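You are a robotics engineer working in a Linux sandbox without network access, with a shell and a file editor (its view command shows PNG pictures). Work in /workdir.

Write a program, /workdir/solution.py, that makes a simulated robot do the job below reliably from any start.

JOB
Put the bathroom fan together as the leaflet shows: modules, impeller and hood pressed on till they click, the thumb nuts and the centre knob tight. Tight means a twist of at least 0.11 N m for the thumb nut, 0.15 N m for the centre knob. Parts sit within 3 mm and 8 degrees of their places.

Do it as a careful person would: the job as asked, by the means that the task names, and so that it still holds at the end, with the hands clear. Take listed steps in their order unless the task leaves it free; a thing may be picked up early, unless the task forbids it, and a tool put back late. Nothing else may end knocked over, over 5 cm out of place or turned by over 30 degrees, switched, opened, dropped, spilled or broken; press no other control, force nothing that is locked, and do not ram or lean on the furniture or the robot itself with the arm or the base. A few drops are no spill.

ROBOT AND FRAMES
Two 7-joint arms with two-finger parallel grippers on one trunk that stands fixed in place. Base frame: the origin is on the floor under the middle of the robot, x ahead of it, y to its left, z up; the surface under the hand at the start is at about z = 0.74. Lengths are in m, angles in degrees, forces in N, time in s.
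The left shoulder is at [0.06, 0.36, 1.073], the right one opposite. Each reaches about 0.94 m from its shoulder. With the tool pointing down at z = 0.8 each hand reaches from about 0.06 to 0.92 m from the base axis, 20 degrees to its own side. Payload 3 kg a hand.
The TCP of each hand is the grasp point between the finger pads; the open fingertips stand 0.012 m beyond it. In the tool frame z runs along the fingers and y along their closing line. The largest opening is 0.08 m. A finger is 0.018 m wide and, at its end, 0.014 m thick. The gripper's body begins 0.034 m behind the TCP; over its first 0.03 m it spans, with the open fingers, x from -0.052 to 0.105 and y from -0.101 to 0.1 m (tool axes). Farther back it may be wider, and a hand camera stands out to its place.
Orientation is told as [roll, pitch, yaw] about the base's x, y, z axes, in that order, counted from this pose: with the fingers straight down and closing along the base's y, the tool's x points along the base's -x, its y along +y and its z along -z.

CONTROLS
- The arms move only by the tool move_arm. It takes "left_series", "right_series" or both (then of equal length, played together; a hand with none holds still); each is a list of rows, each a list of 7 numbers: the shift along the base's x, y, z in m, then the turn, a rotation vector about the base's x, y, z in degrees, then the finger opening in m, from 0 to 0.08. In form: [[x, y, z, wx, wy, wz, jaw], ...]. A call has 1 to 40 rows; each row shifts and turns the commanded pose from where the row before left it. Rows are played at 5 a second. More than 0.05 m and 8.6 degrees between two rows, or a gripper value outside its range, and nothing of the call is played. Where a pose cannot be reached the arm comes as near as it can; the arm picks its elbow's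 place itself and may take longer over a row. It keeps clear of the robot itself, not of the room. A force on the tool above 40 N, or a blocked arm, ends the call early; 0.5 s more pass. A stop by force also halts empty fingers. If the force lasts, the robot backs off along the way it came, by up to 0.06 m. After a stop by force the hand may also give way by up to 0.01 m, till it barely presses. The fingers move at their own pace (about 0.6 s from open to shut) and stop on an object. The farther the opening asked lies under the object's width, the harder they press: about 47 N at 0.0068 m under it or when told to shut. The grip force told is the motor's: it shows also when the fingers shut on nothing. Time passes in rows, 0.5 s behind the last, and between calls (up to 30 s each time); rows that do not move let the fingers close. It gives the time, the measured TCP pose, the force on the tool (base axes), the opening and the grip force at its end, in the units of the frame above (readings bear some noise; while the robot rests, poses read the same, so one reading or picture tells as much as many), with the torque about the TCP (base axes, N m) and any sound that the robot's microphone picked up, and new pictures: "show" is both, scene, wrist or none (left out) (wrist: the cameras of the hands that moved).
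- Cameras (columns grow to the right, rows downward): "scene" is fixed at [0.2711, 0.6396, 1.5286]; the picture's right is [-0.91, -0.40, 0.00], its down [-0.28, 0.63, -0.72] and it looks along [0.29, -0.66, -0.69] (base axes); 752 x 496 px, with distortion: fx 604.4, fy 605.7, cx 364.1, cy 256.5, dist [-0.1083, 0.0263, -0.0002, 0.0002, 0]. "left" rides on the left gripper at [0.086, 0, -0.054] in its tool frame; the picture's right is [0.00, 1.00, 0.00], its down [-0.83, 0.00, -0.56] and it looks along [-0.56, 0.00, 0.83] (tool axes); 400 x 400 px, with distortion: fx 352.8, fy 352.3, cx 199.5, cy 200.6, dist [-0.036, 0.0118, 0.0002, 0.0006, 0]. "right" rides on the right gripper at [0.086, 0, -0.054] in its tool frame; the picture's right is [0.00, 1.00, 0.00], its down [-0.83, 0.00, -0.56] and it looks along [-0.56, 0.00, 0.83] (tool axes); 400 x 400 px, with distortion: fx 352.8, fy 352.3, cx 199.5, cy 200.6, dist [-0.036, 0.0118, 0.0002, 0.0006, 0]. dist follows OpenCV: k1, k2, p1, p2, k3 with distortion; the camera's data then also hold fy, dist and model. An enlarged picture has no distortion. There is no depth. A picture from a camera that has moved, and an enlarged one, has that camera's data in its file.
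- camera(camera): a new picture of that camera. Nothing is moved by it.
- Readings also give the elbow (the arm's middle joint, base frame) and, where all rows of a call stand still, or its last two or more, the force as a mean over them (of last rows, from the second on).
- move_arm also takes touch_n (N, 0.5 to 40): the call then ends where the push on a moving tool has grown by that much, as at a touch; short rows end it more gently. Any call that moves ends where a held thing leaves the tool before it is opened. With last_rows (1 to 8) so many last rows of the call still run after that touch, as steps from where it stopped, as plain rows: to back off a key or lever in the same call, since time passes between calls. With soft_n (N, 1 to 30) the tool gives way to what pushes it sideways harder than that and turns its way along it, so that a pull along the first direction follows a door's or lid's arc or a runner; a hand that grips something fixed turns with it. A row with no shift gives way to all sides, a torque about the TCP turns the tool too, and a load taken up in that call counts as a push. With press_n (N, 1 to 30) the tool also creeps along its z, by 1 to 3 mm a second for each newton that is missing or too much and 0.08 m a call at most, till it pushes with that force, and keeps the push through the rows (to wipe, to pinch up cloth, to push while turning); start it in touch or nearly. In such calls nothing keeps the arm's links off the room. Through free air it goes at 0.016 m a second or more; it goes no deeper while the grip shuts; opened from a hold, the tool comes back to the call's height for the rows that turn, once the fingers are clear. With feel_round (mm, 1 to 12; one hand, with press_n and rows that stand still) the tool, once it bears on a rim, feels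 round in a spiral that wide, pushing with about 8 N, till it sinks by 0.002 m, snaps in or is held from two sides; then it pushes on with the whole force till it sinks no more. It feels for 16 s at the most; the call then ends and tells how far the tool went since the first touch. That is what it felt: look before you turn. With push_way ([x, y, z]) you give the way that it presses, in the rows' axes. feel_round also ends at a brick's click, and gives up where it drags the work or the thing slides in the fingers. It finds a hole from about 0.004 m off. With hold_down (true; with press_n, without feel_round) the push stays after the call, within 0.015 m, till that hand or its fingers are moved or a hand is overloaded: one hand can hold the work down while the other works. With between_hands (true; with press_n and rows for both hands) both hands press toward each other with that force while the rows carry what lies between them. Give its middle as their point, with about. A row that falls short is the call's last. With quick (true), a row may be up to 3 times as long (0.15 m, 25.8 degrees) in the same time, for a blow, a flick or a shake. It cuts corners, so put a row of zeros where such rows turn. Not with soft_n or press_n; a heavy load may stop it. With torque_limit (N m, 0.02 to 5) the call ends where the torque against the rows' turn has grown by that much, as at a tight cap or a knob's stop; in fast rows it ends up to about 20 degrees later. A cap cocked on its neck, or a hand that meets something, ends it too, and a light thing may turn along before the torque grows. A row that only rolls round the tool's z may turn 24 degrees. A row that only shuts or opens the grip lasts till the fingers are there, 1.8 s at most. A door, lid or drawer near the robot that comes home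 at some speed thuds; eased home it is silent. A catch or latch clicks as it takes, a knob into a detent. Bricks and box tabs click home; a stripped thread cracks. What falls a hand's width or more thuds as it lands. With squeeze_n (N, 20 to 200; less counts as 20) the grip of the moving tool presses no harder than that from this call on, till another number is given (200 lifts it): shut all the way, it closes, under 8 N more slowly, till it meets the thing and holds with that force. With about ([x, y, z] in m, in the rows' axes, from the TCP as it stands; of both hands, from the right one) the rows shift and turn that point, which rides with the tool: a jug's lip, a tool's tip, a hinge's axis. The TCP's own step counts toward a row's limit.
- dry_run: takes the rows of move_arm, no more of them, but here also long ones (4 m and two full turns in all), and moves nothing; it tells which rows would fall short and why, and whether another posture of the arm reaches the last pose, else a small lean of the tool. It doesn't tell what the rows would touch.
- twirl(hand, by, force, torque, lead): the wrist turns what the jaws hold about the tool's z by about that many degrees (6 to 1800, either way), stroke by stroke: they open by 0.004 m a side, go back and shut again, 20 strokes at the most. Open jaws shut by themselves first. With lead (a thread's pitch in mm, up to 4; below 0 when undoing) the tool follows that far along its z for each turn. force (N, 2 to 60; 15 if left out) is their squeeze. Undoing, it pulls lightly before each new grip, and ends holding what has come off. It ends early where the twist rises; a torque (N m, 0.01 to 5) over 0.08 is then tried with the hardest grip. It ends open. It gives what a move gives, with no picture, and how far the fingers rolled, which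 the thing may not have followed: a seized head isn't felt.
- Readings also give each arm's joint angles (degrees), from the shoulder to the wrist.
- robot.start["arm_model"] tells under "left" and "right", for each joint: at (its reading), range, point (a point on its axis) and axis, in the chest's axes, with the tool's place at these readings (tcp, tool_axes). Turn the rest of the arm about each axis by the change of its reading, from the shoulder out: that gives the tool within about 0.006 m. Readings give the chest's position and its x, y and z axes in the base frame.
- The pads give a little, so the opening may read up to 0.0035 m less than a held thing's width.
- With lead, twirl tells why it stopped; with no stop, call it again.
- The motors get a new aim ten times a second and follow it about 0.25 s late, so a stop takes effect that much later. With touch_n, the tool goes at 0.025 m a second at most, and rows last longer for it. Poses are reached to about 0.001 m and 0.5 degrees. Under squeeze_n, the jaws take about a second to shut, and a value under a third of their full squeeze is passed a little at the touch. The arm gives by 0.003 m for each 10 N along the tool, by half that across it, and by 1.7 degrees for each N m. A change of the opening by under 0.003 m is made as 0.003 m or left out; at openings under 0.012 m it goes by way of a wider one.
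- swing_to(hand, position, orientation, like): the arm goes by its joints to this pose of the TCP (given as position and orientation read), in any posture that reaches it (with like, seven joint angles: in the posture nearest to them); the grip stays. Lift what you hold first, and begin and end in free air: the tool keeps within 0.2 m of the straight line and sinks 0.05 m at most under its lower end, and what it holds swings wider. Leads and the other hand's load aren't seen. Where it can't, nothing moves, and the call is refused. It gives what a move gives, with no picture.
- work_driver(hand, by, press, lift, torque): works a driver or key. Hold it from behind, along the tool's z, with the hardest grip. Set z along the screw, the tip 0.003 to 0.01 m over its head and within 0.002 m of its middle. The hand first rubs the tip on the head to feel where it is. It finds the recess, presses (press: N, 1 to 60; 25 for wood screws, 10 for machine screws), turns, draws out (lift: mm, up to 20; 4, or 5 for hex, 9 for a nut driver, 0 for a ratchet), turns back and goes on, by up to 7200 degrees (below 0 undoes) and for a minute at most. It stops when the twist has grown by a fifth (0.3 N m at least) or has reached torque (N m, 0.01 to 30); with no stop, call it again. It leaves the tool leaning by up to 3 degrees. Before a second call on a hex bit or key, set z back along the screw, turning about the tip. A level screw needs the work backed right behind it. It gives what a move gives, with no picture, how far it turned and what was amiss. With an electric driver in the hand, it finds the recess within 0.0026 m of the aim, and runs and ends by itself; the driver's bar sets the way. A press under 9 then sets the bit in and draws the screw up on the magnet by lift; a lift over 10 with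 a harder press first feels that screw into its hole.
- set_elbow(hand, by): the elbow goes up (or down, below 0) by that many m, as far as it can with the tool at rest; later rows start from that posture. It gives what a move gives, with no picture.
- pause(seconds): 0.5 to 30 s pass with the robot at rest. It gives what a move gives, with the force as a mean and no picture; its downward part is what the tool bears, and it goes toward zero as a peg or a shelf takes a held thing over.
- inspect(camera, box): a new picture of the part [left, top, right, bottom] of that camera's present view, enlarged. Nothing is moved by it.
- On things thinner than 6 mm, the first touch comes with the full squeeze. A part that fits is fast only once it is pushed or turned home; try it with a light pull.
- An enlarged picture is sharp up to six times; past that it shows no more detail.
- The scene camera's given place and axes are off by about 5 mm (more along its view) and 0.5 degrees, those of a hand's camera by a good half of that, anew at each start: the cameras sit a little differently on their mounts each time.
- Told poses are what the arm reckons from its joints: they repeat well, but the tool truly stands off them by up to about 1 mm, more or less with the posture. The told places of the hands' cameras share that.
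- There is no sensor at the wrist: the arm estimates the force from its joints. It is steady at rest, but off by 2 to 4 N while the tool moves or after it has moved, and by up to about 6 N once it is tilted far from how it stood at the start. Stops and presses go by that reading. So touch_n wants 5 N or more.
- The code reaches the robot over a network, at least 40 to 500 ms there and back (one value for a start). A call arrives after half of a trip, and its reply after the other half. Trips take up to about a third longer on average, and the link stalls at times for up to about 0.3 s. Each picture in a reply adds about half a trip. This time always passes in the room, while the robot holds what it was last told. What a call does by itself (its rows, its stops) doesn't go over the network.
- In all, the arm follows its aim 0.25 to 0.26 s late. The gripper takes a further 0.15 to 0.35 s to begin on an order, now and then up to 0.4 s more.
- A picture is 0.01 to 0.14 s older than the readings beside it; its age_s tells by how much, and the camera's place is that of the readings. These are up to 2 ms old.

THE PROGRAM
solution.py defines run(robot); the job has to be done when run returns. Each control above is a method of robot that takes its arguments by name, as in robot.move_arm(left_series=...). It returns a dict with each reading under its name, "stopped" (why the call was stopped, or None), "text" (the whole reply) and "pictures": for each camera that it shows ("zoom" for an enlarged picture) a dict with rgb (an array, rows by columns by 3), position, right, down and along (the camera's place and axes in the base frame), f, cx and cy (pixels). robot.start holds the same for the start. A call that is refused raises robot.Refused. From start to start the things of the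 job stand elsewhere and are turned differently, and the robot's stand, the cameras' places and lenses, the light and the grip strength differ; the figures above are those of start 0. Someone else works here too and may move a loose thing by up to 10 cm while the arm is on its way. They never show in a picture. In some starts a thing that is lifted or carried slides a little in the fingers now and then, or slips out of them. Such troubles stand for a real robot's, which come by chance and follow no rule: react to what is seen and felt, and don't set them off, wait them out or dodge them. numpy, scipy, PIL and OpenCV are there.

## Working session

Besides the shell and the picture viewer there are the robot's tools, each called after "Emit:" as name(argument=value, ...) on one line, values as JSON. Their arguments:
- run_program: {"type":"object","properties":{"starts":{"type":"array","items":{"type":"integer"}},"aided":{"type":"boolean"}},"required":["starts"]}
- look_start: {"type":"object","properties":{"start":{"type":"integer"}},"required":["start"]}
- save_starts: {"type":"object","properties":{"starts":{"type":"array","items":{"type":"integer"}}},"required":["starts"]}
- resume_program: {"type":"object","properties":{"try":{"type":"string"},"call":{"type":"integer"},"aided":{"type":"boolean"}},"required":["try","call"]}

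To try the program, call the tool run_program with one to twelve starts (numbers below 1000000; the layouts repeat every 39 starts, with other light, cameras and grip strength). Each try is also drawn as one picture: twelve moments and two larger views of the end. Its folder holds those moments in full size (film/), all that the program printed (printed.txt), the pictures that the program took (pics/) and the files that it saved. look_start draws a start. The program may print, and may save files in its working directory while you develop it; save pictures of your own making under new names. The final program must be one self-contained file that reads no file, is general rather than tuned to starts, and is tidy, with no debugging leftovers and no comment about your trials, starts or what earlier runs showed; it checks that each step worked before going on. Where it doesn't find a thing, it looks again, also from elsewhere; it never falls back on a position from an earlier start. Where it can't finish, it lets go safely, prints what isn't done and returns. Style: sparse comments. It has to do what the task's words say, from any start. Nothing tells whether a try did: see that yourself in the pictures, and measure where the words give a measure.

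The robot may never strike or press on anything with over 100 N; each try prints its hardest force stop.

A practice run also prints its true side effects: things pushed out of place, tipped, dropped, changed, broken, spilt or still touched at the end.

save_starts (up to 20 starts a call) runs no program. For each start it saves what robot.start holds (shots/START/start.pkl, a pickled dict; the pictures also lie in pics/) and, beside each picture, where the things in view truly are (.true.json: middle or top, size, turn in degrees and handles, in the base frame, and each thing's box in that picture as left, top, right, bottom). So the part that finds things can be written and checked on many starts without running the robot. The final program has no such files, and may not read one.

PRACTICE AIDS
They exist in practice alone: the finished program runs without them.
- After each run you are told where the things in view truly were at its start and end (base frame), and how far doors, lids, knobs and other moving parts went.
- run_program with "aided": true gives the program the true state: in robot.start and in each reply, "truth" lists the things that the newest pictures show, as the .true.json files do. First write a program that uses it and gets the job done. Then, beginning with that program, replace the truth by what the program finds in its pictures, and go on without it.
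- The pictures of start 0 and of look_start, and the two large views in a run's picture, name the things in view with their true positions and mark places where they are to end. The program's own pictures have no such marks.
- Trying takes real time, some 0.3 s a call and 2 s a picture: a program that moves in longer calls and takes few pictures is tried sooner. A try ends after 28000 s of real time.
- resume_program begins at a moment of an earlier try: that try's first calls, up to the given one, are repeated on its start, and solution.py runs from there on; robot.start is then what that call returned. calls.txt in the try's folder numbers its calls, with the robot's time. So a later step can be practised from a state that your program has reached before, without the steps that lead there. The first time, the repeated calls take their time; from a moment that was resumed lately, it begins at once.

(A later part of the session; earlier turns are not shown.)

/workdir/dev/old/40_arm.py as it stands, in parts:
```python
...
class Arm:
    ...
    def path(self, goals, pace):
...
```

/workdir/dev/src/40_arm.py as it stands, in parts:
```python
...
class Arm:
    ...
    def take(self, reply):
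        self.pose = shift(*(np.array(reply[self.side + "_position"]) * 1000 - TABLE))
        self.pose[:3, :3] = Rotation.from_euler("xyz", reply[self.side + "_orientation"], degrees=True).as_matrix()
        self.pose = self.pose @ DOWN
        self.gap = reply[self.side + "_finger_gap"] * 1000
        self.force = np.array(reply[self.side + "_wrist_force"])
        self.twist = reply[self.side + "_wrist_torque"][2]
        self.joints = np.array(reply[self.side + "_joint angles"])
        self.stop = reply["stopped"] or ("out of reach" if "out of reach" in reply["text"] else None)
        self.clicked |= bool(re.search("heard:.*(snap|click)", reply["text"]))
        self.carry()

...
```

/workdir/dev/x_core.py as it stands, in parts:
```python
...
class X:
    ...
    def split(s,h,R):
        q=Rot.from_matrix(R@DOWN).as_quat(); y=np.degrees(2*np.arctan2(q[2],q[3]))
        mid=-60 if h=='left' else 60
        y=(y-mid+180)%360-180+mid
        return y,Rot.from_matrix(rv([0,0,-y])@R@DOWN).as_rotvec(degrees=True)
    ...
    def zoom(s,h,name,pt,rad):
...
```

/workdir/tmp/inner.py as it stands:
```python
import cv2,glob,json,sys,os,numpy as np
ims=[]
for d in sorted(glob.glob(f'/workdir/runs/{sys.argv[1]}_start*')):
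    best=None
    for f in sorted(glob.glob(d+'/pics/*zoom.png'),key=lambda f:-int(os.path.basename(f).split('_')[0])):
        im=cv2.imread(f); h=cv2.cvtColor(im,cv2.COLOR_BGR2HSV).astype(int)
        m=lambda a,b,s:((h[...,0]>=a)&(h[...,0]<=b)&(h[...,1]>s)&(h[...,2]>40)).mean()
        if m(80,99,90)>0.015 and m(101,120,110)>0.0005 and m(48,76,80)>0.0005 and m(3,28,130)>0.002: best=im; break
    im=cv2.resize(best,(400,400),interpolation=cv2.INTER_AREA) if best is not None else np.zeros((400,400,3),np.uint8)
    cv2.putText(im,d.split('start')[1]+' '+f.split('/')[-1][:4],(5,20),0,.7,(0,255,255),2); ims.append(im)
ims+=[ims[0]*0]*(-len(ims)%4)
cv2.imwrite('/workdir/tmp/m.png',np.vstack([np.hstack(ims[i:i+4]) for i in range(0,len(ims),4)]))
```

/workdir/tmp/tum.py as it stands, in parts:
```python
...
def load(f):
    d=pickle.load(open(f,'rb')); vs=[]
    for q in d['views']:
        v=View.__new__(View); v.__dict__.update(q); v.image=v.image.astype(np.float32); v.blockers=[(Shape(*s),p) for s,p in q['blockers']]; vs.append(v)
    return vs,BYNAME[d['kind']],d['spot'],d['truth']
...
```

View /workdir/tmp/m.png

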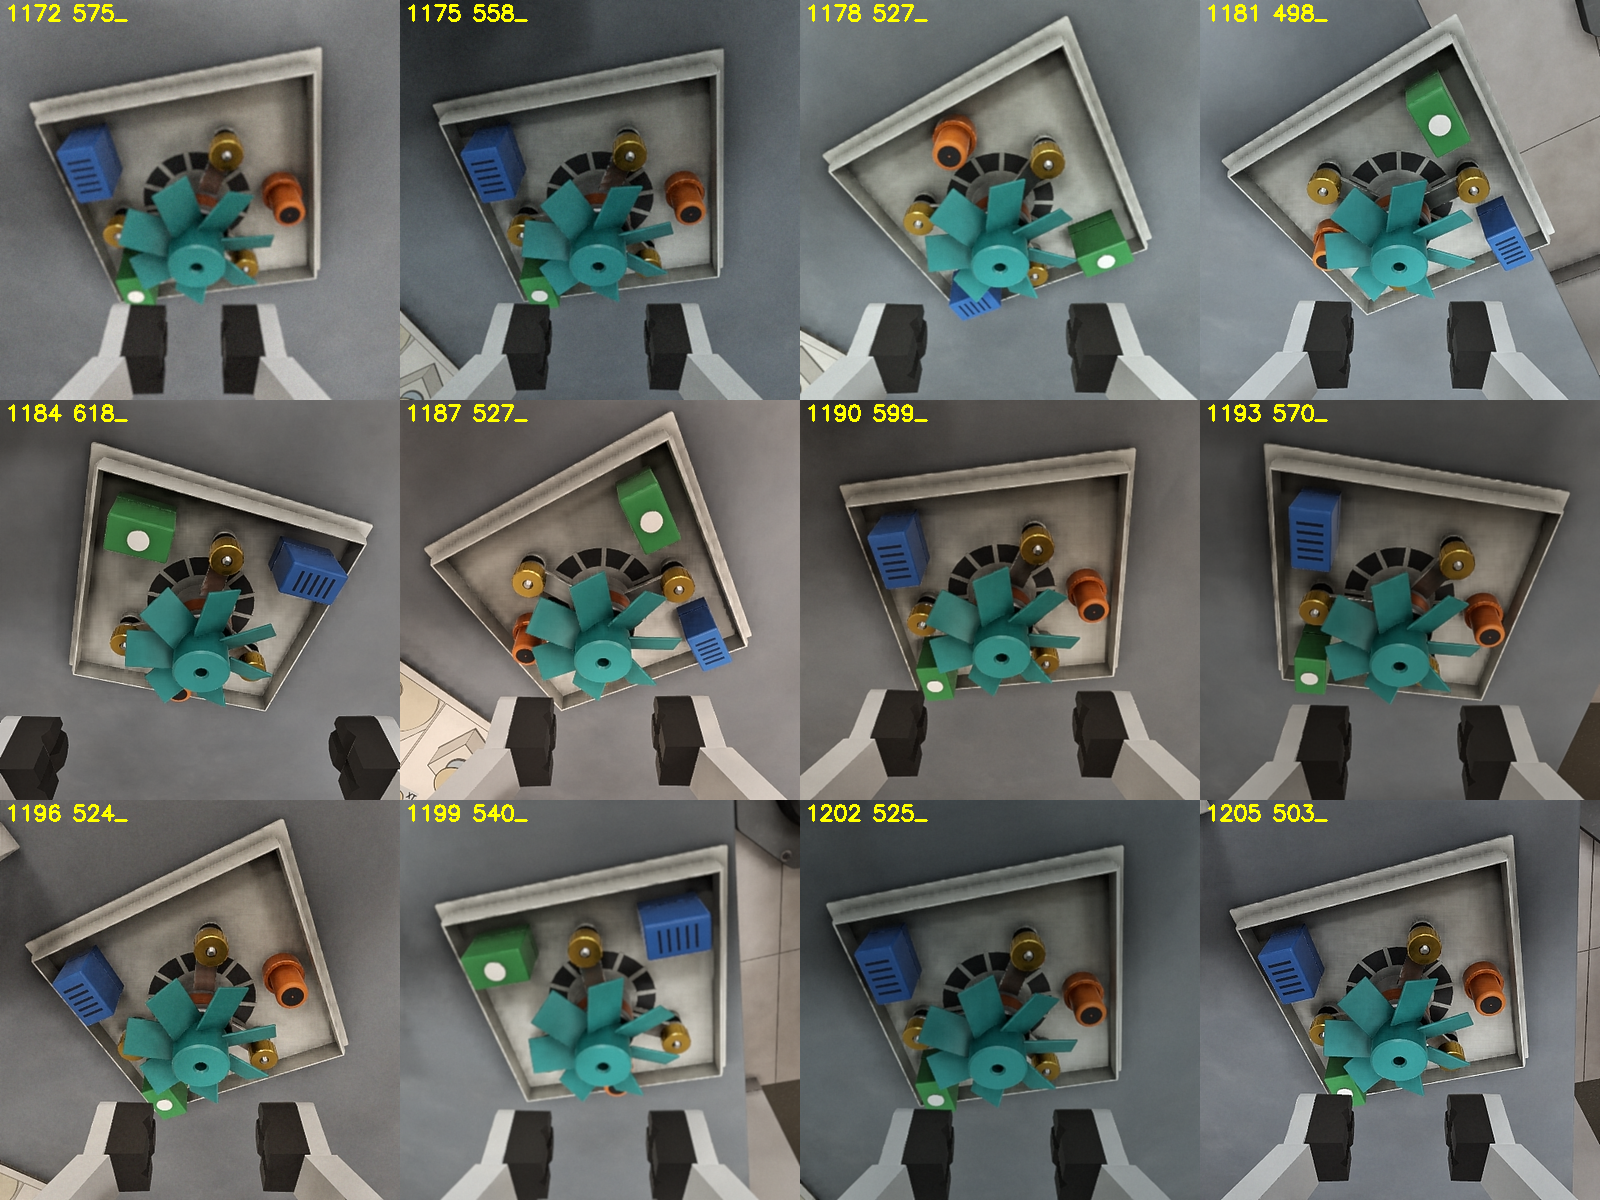

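Emit:
run_program(starts=[1092,1206,1207,1208,1212,1215,1218,1221,1224,1227,1230,1233])

```text
start 1092: the program ran to its end; ended at 1695 s after 650 calls; force stops 0; side effects: none; picture: runs/068_start1092/film.png
truly, at the start (base frame, m): fan back plate middle [0.643, -0.136, 0.758], turned -74.0 degrees; rubber bush middle [0.507, 0.246, 0.745], turned -17.0 degrees; rubber bush middle [0.482, -0.21, 0.745], turned 127.0 degrees; rubber bush middle [0.508, 0.056, 0.745], turned -85.0 degrees; fan motor middle [0.659, 0.05, 0.769], turned -90.0 degrees; capacitor middle [0.457, -0.005, 0.757], turned -139.0 degrees; filter mat middle [0.865, -0.491, 0.748], turned 101.0 degrees; front disc middle [0.486, -0.35, 0.748], turned 80.0 degrees; thumb nut middle [0.501, 0.134, 0.746], turned -161.0 degrees; thumb nut middle [0.742, 0.102, 0.746], turned 144.0 degrees; thumb nut middle [0.525, 0.021, 0.746], turned 91.0 degrees; impeller middle [0.731, 0.26, 0.753], turned -150.0 degrees; timer module middle [0.743, 0.039, 0.751], turned -174.0 degrees; humidity module middle [0.469, -0.158, 0.751], turned -82.0 degrees; fan hood middle [0.676, -0.385, 0.801], turned -91.0 degrees; centre knob middle [0.491, -0.534, 0.749], turned 58.0 degrees
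truly, at the end (base frame, m): fan back plate middle [0.605, -0.139, 0.758], turned -80.0 degrees; rubber bush middle [0.586, -0.19, 0.755], turned -47.0 degrees; rubber bush middle [0.66, -0.129, 0.755], turned -105.0 degrees; fan motor middle [0.618, -0.137, 0.777], turned -80.0 degrees; capacitor middle [0.544, -0.15, 0.761], turned -160.0 degrees; front disc middle [0.605, -0.14, 0.848], turned 88.0 degrees; thumb nut middle [0.57, -0.097, 0.769], turned -172.0 degrees; thumb nut middle [0.586, -0.191, 0.769], turned 125.0 degrees; thumb nut middle [0.659, -0.13, 0.769], turned 67.0 degrees; impeller middle [0.604, -0.139, 0.801], turned -170.0 degrees; timer module middle [0.652, -0.077, 0.763], turned 100.0 degrees; fan hood middle [0.605, -0.139, 0.805], turned -80.0 degrees; centre knob middle [0.605, -0.139, 0.865], turned 71.0 degrees
the left hand was stopped: stopped in row 11 (left hand): the held thing left the tool; the commanded pose is now the measured one
the fan is together

start 1206: the program ran to its end; ended at 1853 s after 633 calls; force stops 0; side effects: none; picture: runs/068_start1206/film.png
truly, at the start (base frame, m): fan back plate middle [0.66, -0.05, 0.758], turned -90.0 degrees; rubber bush middle [0.609, 0.341, 0.745], turned 23.0 degrees; rubber bush middle [0.562, 0.148, 0.745], turned 112.0 degrees; rubber bush middle [0.627, 0.454, 0.745], turned -124.0 degrees; fan motor middle [0.741, 0.173, 0.769], turned 19.0 degrees; capacitor middle [0.498, 0.168, 0.757], turned 88.0 degrees; filter mat middle [0.784, -0.476, 0.748], turned 36.0 degrees; front disc middle [0.542, -0.265, 0.748], turned 156.0 degrees; thumb nut middle [0.51, 0.099, 0.746], turned 55.0 degrees; thumb nut middle [0.792, -0.105, 0.746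], turned 95.0 degrees; thumb nut middle [0.571, 0.263, 0.746], turned -66.0 degrees; impeller middle [0.759, 0.418, 0.753], turned -138.0 degrees; timer module middle [0.496, 0.238, 0.751], turned 83.0 degrees; humidity module middle [0.794, 0.056, 0.751], turned 113.0 degrees; fan hood middle [0.758, -0.247, 0.801], turned -91.0 degrees; centre knob middle [0.498, -0.39, 0.749], turned -88.0 degrees
truly, at the end (base frame, m): fan back plate middle [0.626, -0.012, 0.758], turned -92.0 degrees; rubber bush middle [0.597, -0.058, 0.755], turned -16.0 degrees; fan motor middle [0.62, 0.0, 0.777], turned 28.0 degrees; filter mat middle [0.626, -0.013, 0.83], turned 64.0 degrees; front disc middle [0.626, -0.013, 0.848], turned 168.0 degrees; thumb nut middle [0.681, -0.014, 0.769], turned -68.0 degrees; impeller middle [0.626, -0.012, 0.801], turned -170.0 degrees; humidity module middle [0.681, -0.067, 0.763], turned -92.0 degrees; fan hood middle [0.626, -0.012, 0.805], turned -92.0 degrees; centre knob middle [0.626, -0.012, 0.865], turned -69.0 degrees
the right hand was stopped: stopped in row 8 (right hand): the held thing left the tool; the commanded pose is now the measured one
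the fan is together

start 1207: the program ran to its end; ended at 1958 s after 658 calls; force stops 1, the hardest at 40 N; side effects: none; picture: runs/068_start1207/film.png
truly, at the start (base frame, m): fan back plate middle [0.683, 0.012, 0.758], turned -76.0 degrees; rubber bush middle [0.462, -0.151, 0.745], turned -60.0 degrees; rubber bush middle [0.491, 0.298, 0.745], turned 99.0 degrees; rubber bush middle [0.441, 0.091, 0.745], turned 80.0 degrees; fan motor middle [0.772, 0.206, 0.769], turned 162.0 degrees; capacitor middle [0.577, 0.164, 0.757], turned 167.0 degrees; filter mat middle [0.814, -0.427, 0.748], turned 123.0 degrees; front disc middle [0.48, -0.259, 0.748], turned -91.0 degrees; thumb nut middle [0.49, 0.11, 0.746], turned -166.0 degrees; thumb nut middle [0.657, 0.216, 0.746], turned -29.0 degrees; thumb nut middle [0.522, 0.233, 0.746], turned -114.0 degrees; impeller middle [0.77, 0.455, 0.753], turned 45.0 degrees; timer module middle [0.634, 0.399, 0.751], turned -24.0 degrees; humidity module middle [0.418, 0.239, 0.751], turned 76.0 degrees; fan hood middle [0.689, -0.22, 0.801], turned -92.0 degrees; centre knob middle [0.508, -0.409, 0.749], turned 154.0 degrees
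truly, at the end (base frame, m): fan back plate middle [0.671, 0.064, 0.758], turned -80.0 degrees; fan motor middle [0.665, 0.052, 0.777], turned 160.0 degrees; capacitor middle [0.61, 0.054, 0.761], turned 177.0 degrees; filter mat middle [0.67, 0.064, 0.83], turned 162.0 degrees; front disc middle [0.67, 0.064, 0.848], turned -81.0 degrees; thumb nut middle [0.652, 0.013, 0.769], turned -58.0 degrees; impeller middle [0.67, 0.065, 0.801], turned 24.0 degrees; timer module middle [0.718, 0.126, 0.763], turned -80.0 degrees; fan hood middle [0.671, 0.064, 0.805], turned -80.0 degrees; centre knob middle [0.671, 0.064, 0.865], turned -174.0 degrees
the fingers did not close on the rubber bush
the fan is together

start 1208: the program ran to its end; ended at 1910 s after 838 calls; force stops 0; side effects: none; picture: runs/068_start1208/film.png
truly, at the start (base frame, m): fan back plate middle [0.664, -0.153, 0.758], turned -92.0 degrees; rubber bush middle [0.468, -0.078, 0.745], turned -164.0 degrees; rubber bush middle [0.514, -0.152, 0.745], turned -159.0 degrees; rubber bush middle [0.638, 0.017, 0.745], turned -87.0 degrees; fan motor middle [0.736, 0.036, 0.769], turned 80.0 degrees; capacitor middle [0.571, 0.158, 0.757], turned 59.0 degrees; filter mat middle [0.736, -0.628, 0.748], turned -55.0 degrees; front disc middle [0.534, -0.401, 0.748], turned -81.0 degrees; thumb nut middle [0.628, 0.076, 0.746], turned -180.0 degrees; thumb nut middle [0.516, 0.046, 0.746], turned -126.0 degrees; thumb nut middle [0.546, 0.276, 0.746], turned -24.0 degrees; impeller middle [0.819, 0.21, 0.753], turned -94.0 degrees; timer module middle [0.488, 0.106, 0.751], turned 150.0 degrees; humidity module middle [0.694, 0.175, 0.751], turned -73.0 degrees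; fan hood middle [0.73, -0.378, 0.801], turned -88.0 degrees; centre knob middle [0.595, -0.546, 0.749], turned -2.0 degrees
truly, at the end (base frame, m): fan back plate middle [0.606, -0.116, 0.758], turned -96.0 degrees; rubber bush middle [0.584, -0.066, 0.755], turned -172.0 degrees; rubber bush middle [0.573, -0.16, 0.755], turned -99.0 degrees; fan motor middle [0.6, -0.103, 0.777], turned 24.0 degrees; capacitor middle [0.545, -0.11, 0.761], turned 36.0 degrees; filter mat middle [0.606, -0.117, 0.83], turned -8.0 degrees; front disc middle [0.606, -0.117, 0.848], turned -56.0 degrees; thumb nut middle [0.583, -0.066, 0.769], turned 163.0 degrees; thumb nut middle [0.661, -0.122, 0.769], turned 173.0 degrees; thumb nut middle [0.574, -0.161, 0.769], turned -66.0 degrees; impeller middle [0.606, -0.116, 0.801], turned -130.0 degrees; timer module middle [0.668, -0.069, 0.763], turned 85.0 degrees; humidity module middle [0.657, -0.175, 0.764], turned -96.0 degrees; fan hood middle [0.606, -0.116, 0.805], turned -96.0 degrees; centre knob middle [0.606, -0.116, 0.865], turned 29.0 degrees
the rubber bush does not go on
the rubber bush does not go on
the humidity module has slipped out
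the left hand was stopped: stopped in row 9 (left hand): the held thing left the tool; the commanded pose is now the measured one
the fan is together

start 1212: the program ran to its end; ended at 1534 s after 573 calls; force stops 0; side effects: none; picture: runs/068_start1212/film.png
truly, at the start (base frame, m): fan back plate middle [0.663, 0.043, 0.758], turned -89.0 degrees; rubber bush middle [0.79, 0.141, 0.745], turned 128.0 degrees; rubber bush middle [0.508, 0.376, 0.745], turned 49.0 degrees; rubber bush middle [0.528, 0.103, 0.745], turned -153.0 degrees; fan motor middle [0.716, 0.242, 0.769], turned -28.0 degrees; capacitor middle [0.612, 0.449, 0.757], turned 12.0 degrees; filter mat middle [0.841, -0.36, 0.748], turned 76.0 degrees; front disc middle [0.573, -0.173, 0.748], turned -83.0 degrees; thumb nut middle [0.601, 0.338, 0.746], turned 50.0 degrees; thumb nut middle [0.567, 0.276, 0.746], turned -6.0 degrees; thumb nut middle [0.488, 0.245, 0.746], turned 59.0 degrees; impeller middle [0.787, 0.449, 0.753], turned 145.0 degrees; timer module middle [0.513, 0.182, 0.751], turned 151.0 degrees; humidity module middle [0.496, 0.47, 0.751], turned -147.0 degrees; fan hood middle [0.775, -0.172, 0.801], turned -95.0 degrees; centre knob middle [0.549, -0.31, 0.749], turned -119.0 degrees
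truly, at the end (base frame, m): fan back plate middle [0.644, 0.073, 0.758], turned -93.0 degrees; rubber bush middle [0.614, 0.027, 0.755], turned 68.0 degrees; rubber bush middle [0.619, 0.122, 0.755], turned 144.0 degrees; fan motor middle [0.658, 0.073, 0.777], turned -93.0 degrees; filter mat middle [0.644, 0.072, 0.83], turned 95.0 degrees; front disc middle [0.645, 0.073, 0.848], turned -72.0 degrees; thumb nut middle [0.614, 0.027, 0.769], turned 22.0 degrees; thumb nut middle [0.619, 0.122, 0.769], turned -22.0 degrees; thumb nut middle [0.699, 0.07, 0.769], turned 63.0 degrees; impeller middle [0.644, 0.074, 0.801], turned 112.0 degrees; timer module middle [0.704, 0.123, 0.764], turned -93.0 degrees; fan hood middle [0.644, 0.073, 0.805], turned -93.0 degrees; centre knob middle [0.644, 0.073, 0.865], turned -99.0 degrees
the right hand was stopped: stopped in row 11 (right hand): the held thing left the tool; the commanded pose is now the measured one
the fan is together

start 1215: the program ran to its end; ended at 1604 s after 562 calls; force stops 0; side effects: none; picture: runs/068_start1215/film.png
truly, at the start (base frame, m): fan back plate middle [0.643, 0.025, 0.758], turned -93.0 degrees; rubber bush middle [0.552, 0.172, 0.745], turned 171.0 degrees; rubber bush middle [0.803, 0.214, 0.745], turned -130.0 degrees; rubber bush middle [0.713, 0.2, 0.745], turned -113.0 degrees; fan motor middle [0.538, 0.278, 0.769], turned 96.0 degrees; capacitor middle [0.651, 0.21, 0.757], turned 86.0 degrees; filter mat middle [0.545, -0.361, 0.748], turned 94.0 degrees; front disc middle [0.537, -0.173, 0.748], turned -179.0 degrees; thumb nut middle [0.768, 0.342, 0.746], turned -21.0 degrees; thumb nut middle [0.793, 0.057, 0.746], turned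 162.0 degrees; thumb nut middle [0.81, 0.399, 0.746], turned -9.0 degrees; impeller middle [0.57, 0.498, 0.753], turned 153.0 degrees; timer module middle [0.705, 0.277, 0.751], turned -166.0 degrees; humidity module middle [0.761, 0.466, 0.751], turned -84.0 degrees; fan hood middle [0.741, -0.222, 0.801], turned -87.0 degrees; centre knob middle [0.496, -0.048, 0.749], turned 129.0 degrees
truly, at the end (base frame, m): fan back plate middle [0.614, 0.031, 0.758], turned -96.0 degrees; rubber bush middle [0.582, -0.013, 0.755], turned 179.0 degrees; rubber bush middle [0.669, 0.024, 0.755], turned -112.0 degrees; fan motor middle [0.609, 0.044, 0.777], turned 24.0 degrees; capacitor middle [0.554, 0.038, 0.761], turned 94.0 degrees; filter mat middle [0.614, 0.031, 0.83], turned 118.0 degrees; front disc middle [0.614, 0.031, 0.848], turned -170.0 degrees; thumb nut middle [0.669, 0.025, 0.769], turned -38.0 degrees; thumb nut middle [0.582, -0.013, 0.769], turned 54.0 degrees; thumb nut middle [0.592, 0.081, 0.769], turned -42.0 degrees; timer module middle [0.677, 0.077, 0.763], turned -96.0 degrees; humidity module middle [0.665, -0.028, 0.763], turned 84.0 degrees; fan hood middle [0.614, 0.031, 0.805], turned -96.0 degrees; centre knob middle [0.614, 0.031, 0.865], turned 39.0 degrees
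the fan is together

start 1218: the program ran to its end; ended at 1778 s after 572 calls; force stops 0; side effects: none; picture: runs/068_start1218/film.png
truly, at the start (base frame, m): fan back plate middle [0.625, 0.059, 0.758], turned -82.0 degrees; rubber bush middle [0.493, 0.15, 0.745], turned -160.0 degrees; rubber bush middle [0.468, 0.107, 0.745], turned -151.0 degrees; rubber bush middle [0.559, 0.229, 0.745], turned 13.0 degrees; fan motor middle [0.679, 0.279, 0.769], turned -72.0 degrees; capacitor middle [0.569, 0.275, 0.757], turned -8.0 degrees; filter mat middle [0.834, -0.39, 0.748], turned -87.0 degrees; front disc middle [0.522, -0.134, 0.748], turned -1.0 degrees; thumb nut middle [0.823, 0.249, 0.746], turned 92.0 degrees; thumb nut middle [0.817, 0.114, 0.746], turned -128.0 degrees; thumb nut middle [0.785, 0.513, 0.746], turned -113.0 degrees; impeller middle [0.664, 0.422, 0.753], turned -75.0 degrees; timer module middle [0.537, 0.414, 0.751], turned 159.0 degrees; humidity module middle [0.829, 0.401, 0.751], turned -160.0 degrees; fan hood middle [0.722, -0.165, 0.801], turned -99.0 degrees; centre knob middle [0.625, -0.401, 0.749], turned -171.0 degrees
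truly, at the end (base frame, m): fan back plate middle [0.641, 0.107, 0.758], turned -84.0 degrees; rubber bush middle [0.695, 0.113, 0.755], turned -124.0 degrees; rubber bush middle [0.609, 0.151, 0.755], turned -141.0 degrees; rubber bush middle [0.619, 0.057, 0.755], turned 33.0 degrees; fan motor middle [0.655, 0.108, 0.777], turned -84.0 degrees; capacitor middle [0.581, 0.1, 0.761], turned -2.0 degrees; front disc middle [0.641, 0.107, 0.848], turned 4.0 degrees; thumb nut middle [0.609, 0.151, 0.769], turned 74.0 degrees; thumb nut middle [0.619, 0.057, 0.769], turned 137.0 degrees; thumb nut middle [0.696, 0.113, 0.769], turned -138.0 degrees; impeller middle [0.641, 0.107, 0.801], turned -99.0 degrees; timer module middle [0.692, 0.166, 0.763], turned 96.0 degrees; humidity module middle [0.703, 0.06, 0.763], turned 96.0 degrees; fan hood middle [0.641, 0.107, 0.805], turned -84.0 degrees; centre knob middle [0.641, 0.107, 0.865], turned -142.0 degrees
the fan is together

start 1221: the program ran to its end; ended at 1658 s after 627 calls; force stops 0; side effects: none; picture: runs/068_start1221/film.png
truly, at the start (base frame, m): fan back plate middle [0.615, -0.054, 0.758], turned -93.0 degrees; rubber bush middle [0.474, 0.128, 0.745], turned 173.0 degrees; rubber bush middle [0.666, 0.091, 0.745], turned -142.0 degrees; rubber bush middle [0.427, -0.089, 0.745], turned 8.0 degrees; fan motor middle [0.753, 0.131, 0.769], turned 99.0 degrees; capacitor middle [0.463, 0.089, 0.757], turned 121.0 degrees; filter mat middle [0.817, -0.463, 0.748], turned 63.0 degrees; front disc middle [0.472, -0.262, 0.748], turned 94.0 degrees; thumb nut middle [0.475, 0.027, 0.746], turned -65.0 degrees; thumb nut middle [0.6, 0.123, 0.746], turned 127.0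 degrees; impeller middle [0.726, 0.323, 0.753], turned 6.0 degrees; timer module middle [0.63, 0.331, 0.751], turned -106.0 degrees; humidity module middle [0.482, 0.288, 0.751], turned -90.0 degrees; fan hood middle [0.684, -0.266, 0.801], turned 87.0 degrees; centre knob middle [0.475, -0.422, 0.749], turned 16.0 degrees
truly, at the end (base frame, m): fan back plate middle [0.589, -0.025, 0.758], turned -94.0 degrees; rubber bush middle [0.557, -0.07, 0.755], turned -130.0 degrees; fan motor middle [0.58, -0.036, 0.777], turned 146.0 degrees; front disc middle [0.588, -0.026, 0.848], turned 104.0 degrees; thumb nut middle [0.565, 0.025, 0.769], turned 116.0 degrees; impeller middle [0.588, -0.025, 0.801], turned -13.0 degrees; timer module middle [0.649, 0.024, 0.763], turned 85.0 degrees; fan hood middle [0.589, -0.025, 0.805], turned 86.0 degrees; centre knob middle [0.589, -0.025, 0.865], turned 31.0 degrees
the fan is together

start 1224: the program ran to its end; ended at 1857 s after 716 calls; force stops 0; side effects: none; picture: runs/068_start1224/film.png
truly, at the start (base frame, m): fan back plate middle [0.527, -0.113, 0.758], turned 93.0 degrees; rubber bush middle [0.649, 0.365, 0.745], turned 50.0 degrees; rubber bush middle [0.473, 0.166, 0.745], turned -132.0 degrees; rubber bush middle [0.429, 0.109, 0.745], turned 176.0 degrees; fan motor middle [0.576, 0.166, 0.769], turned -38.0 degrees; capacitor middle [0.689, 0.248, 0.757], turned 34.0 degrees; filter mat middle [0.746, -0.582, 0.748], turned 78.0 degrees; front disc middle [0.46, -0.416, 0.748], turned -93.0 degrees; thumb nut middle [0.599, 0.056, 0.746], turned -22.0 degrees; thumb nut middle [0.814, 0.177, 0.746], turned 161.0 degrees; thumb nut middle [0.698, 0.034, 0.746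], turned 170.0 degrees; impeller middle [0.466, 0.321, 0.753], turned -93.0 degrees; timer module middle [0.772, 0.25, 0.751], turned -150.0 degrees; humidity module middle [0.702, -0.066, 0.751], turned 179.0 degrees; fan hood middle [0.672, -0.325, 0.801], turned -95.0 degrees; centre knob middle [0.644, -0.454, 0.749], turned 100.0 degrees
truly, at the end (base frame, m): fan back plate middle [0.488, -0.092, 0.758], turned 94.0 degrees; rubber bush middle [0.433, -0.096, 0.755], turned 54.0 degrees; fan motor middle [0.494, -0.079, 0.777], turned -26.0 degrees; capacitor middle [0.549, -0.087, 0.761], turned 38.0 degrees; filter mat middle [0.488, -0.092, 0.83], turned 97.0 degrees; front disc middle [0.488, -0.092, 0.848], turned -57.0 degrees; thumb nut middle [0.519, -0.137, 0.769], turned -36.0 degrees; thumb nut middle [0.512, -0.042, 0.769], turned 99.0 degrees; thumb nut middle [0.433, -0.096, 0.769], turned 163.0 degrees; impeller middle [0.488, -0.091, 0.801], turned -135.0 degrees; timer module middle [0.435, -0.149, 0.763], turned -86.0 degrees; humidity module middle [0.428, -0.043, 0.763], turned 94.0 degrees; fan hood middle [0.488, -0.092, 0.805], turned -86.0 degrees; centre knob middle [0.488, -0.092, 0.865], turned 129.0 degrees
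the left hand was stopped: stopped in row 8 (left hand): the held thing left the tool; the commanded pose is now the measured one
the fan is together

start 1227: the program ran to its end; ended at 1579 s after 598 calls; force stops 1, the hardest at 40 N; side effects: none; picture: runs/068_start1227/film.png
truly, at the start (base frame, m): fan back plate middle [0.673, 0.032, 0.758], turned -103.0 degrees; rubber bush middle [0.494, 0.337, 0.745], turned -97.0 degrees; rubber bush middle [0.463, 0.282, 0.745], turned 127.0 degrees; rubber bush middle [0.519, 0.406, 0.745], turned -46.0 degrees; fan motor middle [0.709, 0.25, 0.769], turned -90.0 degrees; capacitor middle [0.603, 0.474, 0.757], turned -150.0 degrees; filter mat middle [0.639, -0.487, 0.748], turned 12.0 degrees; front disc middle [0.614, -0.184, 0.748], turned -100.0 degrees; thumb nut middle [0.822, 0.267, 0.746], turned 64.0 degrees; thumb nut middle [0.828, 0.186, 0.746], turned -91.0 degrees; thumb nut middle [0.821, 0.051, 0.746], turned 99.0 degrees; impeller middle [0.773, 0.375, 0.753], turned 5.0 degrees; timer module middle [0.558, 0.273, 0.751], turned -149.0 degrees; humidity module middle [0.657, 0.395, 0.751], turned -20.0 degrees; fan hood middle [0.823, -0.205, 0.801], turned 164.0 degrees; centre knob middle [0.507, -0.32, 0.749], turned 176.0 degrees
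truly, at the end (base frame, m): fan back plate middle [0.658, 0.044, 0.758], turned -113.0 degrees; rubber bush middle [0.651, 0.099, 0.755], turned 17.0 degrees; rubber bush middle [0.615, 0.011, 0.755], turned 104.0 degrees; rubber bush middle [0.71, 0.023, 0.755], turned -71.0 degrees; fan motor middle [0.67, 0.039, 0.777], turned -113.0 degrees; filter mat middle [0.658, 0.044, 0.83], turned 34.0 degrees; front disc middle [0.659, 0.044, 0.848], turned -93.0 degrees; thumb nut middle [0.709, 0.023, 0.769], turned 8.0 degrees; thumb nut middle [0.651, 0.099, 0.769], turned -151.0 degrees; thumb nut middle [0.615, 0.011, 0.769], turned -5.0 degrees; impeller middle [0.658, 0.044, 0.801], turned -18.0 degrees; timer module middle [0.731, 0.071, 0.763], turned -113.0 degrees; humidity module middle [0.69, -0.026, 0.763], turned -112.0 degrees; fan hood middle [0.658, 0.044, 0.805], turned 157.0 degrees; centre knob middle [0.658, 0.044, 0.865], turned -169.0 degrees
the left hand was stopped: stopped in row 19 (left hand): the held thing left the tool; the commanded pose is now the measured one
the rubber bush has slipped out
the fan is together

start 1230: the program ran to its end; ended at 1584 s after 630 calls; force stops 0; side effects: none; picture: runs/068_start1230/film.png
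truly, at the start (base frame, m): fan back plate middle [0.62, 0.082, 0.758], turned -77.0 degrees; rubber bush middle [0.757, 0.174, 0.745], turned 149.0 degrees; rubber bush middle [0.464, 0.418, 0.745], turned -113.0 degrees; rubber bush middle [0.695, 0.317, 0.745], turned 92.0 degrees; fan motor middle [0.509, 0.291, 0.769], turned -110.0 degrees; capacitor middle [0.459, 0.166, 0.757], turned 76.0 degrees; filter mat middle [0.701, -0.461, 0.748], turned -177.0 degrees; front disc middle [0.496, -0.18, 0.748], turned -91.0 degrees; thumb nut middle [0.647, 0.254, 0.746], turned 94.0 degrees; thumb nut middle [0.458, 0.102, 0.746], turned 151.0 degrees; thumb nut middle [0.754, 0.253, 0.746], turned 176.0 degrees; impeller middle [0.69, 0.5, 0.753], turned 15.0 degrees; timer module middle [0.552, 0.41, 0.751], turned -111.0 degrees; humidity module middle [0.811, 0.318, 0.751], turned 174.0 degrees; fan hood middle [0.694, -0.169, 0.801], turned -74.0 degrees; centre knob middle [0.468, -0.321, 0.749], turned 8.0 degrees
truly, at the end (base frame, m): fan back plate middle [0.614, 0.094, 0.758], turned -79.0 degrees; rubber bush middle [0.578, 0.136, 0.755], turned 140.0 degrees; rubber bush middle [0.596, 0.043, 0.755], turned 76.0 degrees; fan motor middle [0.628, 0.097, 0.777], turned -79.0 degrees; filter mat middle [0.615, 0.094, 0.83], turned -121.0 degrees; front disc middle [0.614, 0.095, 0.848], turned -82.0 degrees; thumb nut middle [0.668, 0.105, 0.769], turned 112.0 degrees; thumb nut middle [0.596, 0.042, 0.769], turned 143.0 degrees; impeller middle [0.614, 0.095, 0.801], turned -20.0 degrees; timer module middle [0.66, 0.157, 0.763], turned -79.0 degrees; humidity module middle [0.68, 0.053, 0.763], turned 101.0 degrees; fan hood middle [0.614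, 0.094, 0.805], turned -79.0 degrees; centre knob middle [0.614, 0.094, 0.865], turned 23.0 degrees
the fan is together

start 1233: the program ran to its end; ended at 1712 s after 666 calls; force stops 0; side effects: none; picture: runs/068_start1233/film.png
truly, at the start (base frame, m): fan back plate middle [0.616, -0.156, 0.758], turned -165.0 degrees; rubber bush middle [0.727, 0.197, 0.745], turned -97.0 degrees; rubber bush middle [0.599, 0.051, 0.745], turned -25.0 degrees; rubber bush middle [0.634, 0.048, 0.745], turned 4.0 degrees; fan motor middle [0.826, -0.029, 0.769], turned -168.0 degrees; capacitor middle [0.831, 0.249, 0.757], turned -78.0 degrees; filter mat middle [0.752, -0.62, 0.748], turned 136.0 degrees; front disc middle [0.599, -0.386, 0.748], turned -93.0 degrees; thumb nut middle [0.754, 0.077, 0.746], turned -113.0 degrees; thumb nut middle [0.779, -0.208, 0.746], turned 102.0 degrees; thumb nut middle [0.557, 0.271, 0.746], turned 23.0 degrees; impeller middle [0.866, 0.332, 0.753], turned -10.0 degrees; timer module middle [0.689, 0.028, 0.751], turned 109.0 degrees; humidity module middle [0.546, 0.059, 0.751], turned 141.0 degrees; fan hood middle [0.78, -0.368, 0.801], turned -90.0 degrees; centre knob middle [0.576, -0.507, 0.749], turned 79.0 degrees
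truly, at the end (base frame, m): fan back plate middle [0.563, -0.138, 0.758], turned -170.0 degrees; front disc middle [0.563, -0.138, 0.848], turned -68.0 degrees; impeller middle [0.563, -0.138, 0.801], turned -91.0 degrees; fan hood middle [0.563, -0.138, 0.805], turned -80.0 degrees; centre knob middle [0.563, -0.138, 0.865], turned 107.0 degrees
the left hand was stopped: stopped in row 19 (left hand): the held thing left the tool; the commanded pose is now the measured one
the fan is together
```

```bash
cd /workdir; python3 tmp/inner.py 068; cp tmp/m.png tmp/m_inner.png
cat > tmp/stage.py <<'E'
# wide pictures of the plate, in order, for one try
import cv2,glob,json,sys,os,numpy as np
rows=[]
for d in sys.argv[1:]:
    fs=sorted(glob.glob(f'/workdir/runs/{d}/pics/*zoom.png'),key=lambda f:int(os.path.basename(f).split('_')[0]))
    info=[]
    for f in fs:
        j=json.load(open(f[:-3]+'json')); im=cv2.imread(f); h=cv2.cvtColor(im,cv2.COLOR_BGR2HSV).astype(int)
        m=lambda a,b,s:((h[...,0]>=a)&(h[...,0]<=b)&(h[...,1]>s)&(h[...,2]>40)).mean()
        info.append((f,j['f']*400/im.shape[0],j['position'][2],m(101,120,110),m(48,76,80),m(3,14,150),m(17,28,130),m(80,99,90)))
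    wide=[q for q in info if q[1]<480 and q[2]<1.02 and q[3]>0.0008 and q[4]>0.0008 and q[5]>0.0005]
    last=[i for i,q in enumerate(wide) if q[7]<0.002]
    pick=[wide[i] for i in np.linspace(0,len(wide)-1,10).astype(int)]
    ims=[]
    for q in pick:
        im=cv2.resize(cv2.imread(q[0]),(320,320),interpolation=cv2.INTER_AREA); cv2.putText(im,d[-4:]+' '+q[0].split('/')[-1][:3],(5,20),0,.6,(0,255,255),2); ims.append(im)
    rows+=[np.hstack(ims[:5]),np.hstack(ims[5:])]
cv2.imwrite('/workdir/tmp/m.png',np.vstack(rows))
E
python3 tmp/stage.py 068_start1208 068_start1233; cp tmp/m.png tmp/m_stage.png; ls runs/068_start1233/film
```

```text
00_0s.png
01_42s.png
02_81s.png
03_105s.png
04_154s.png
05_218s.png
06_374s.png
07_692s.png
08_1057s.png
09_1236s.png
10_1444s.png
11_1712s.png
```

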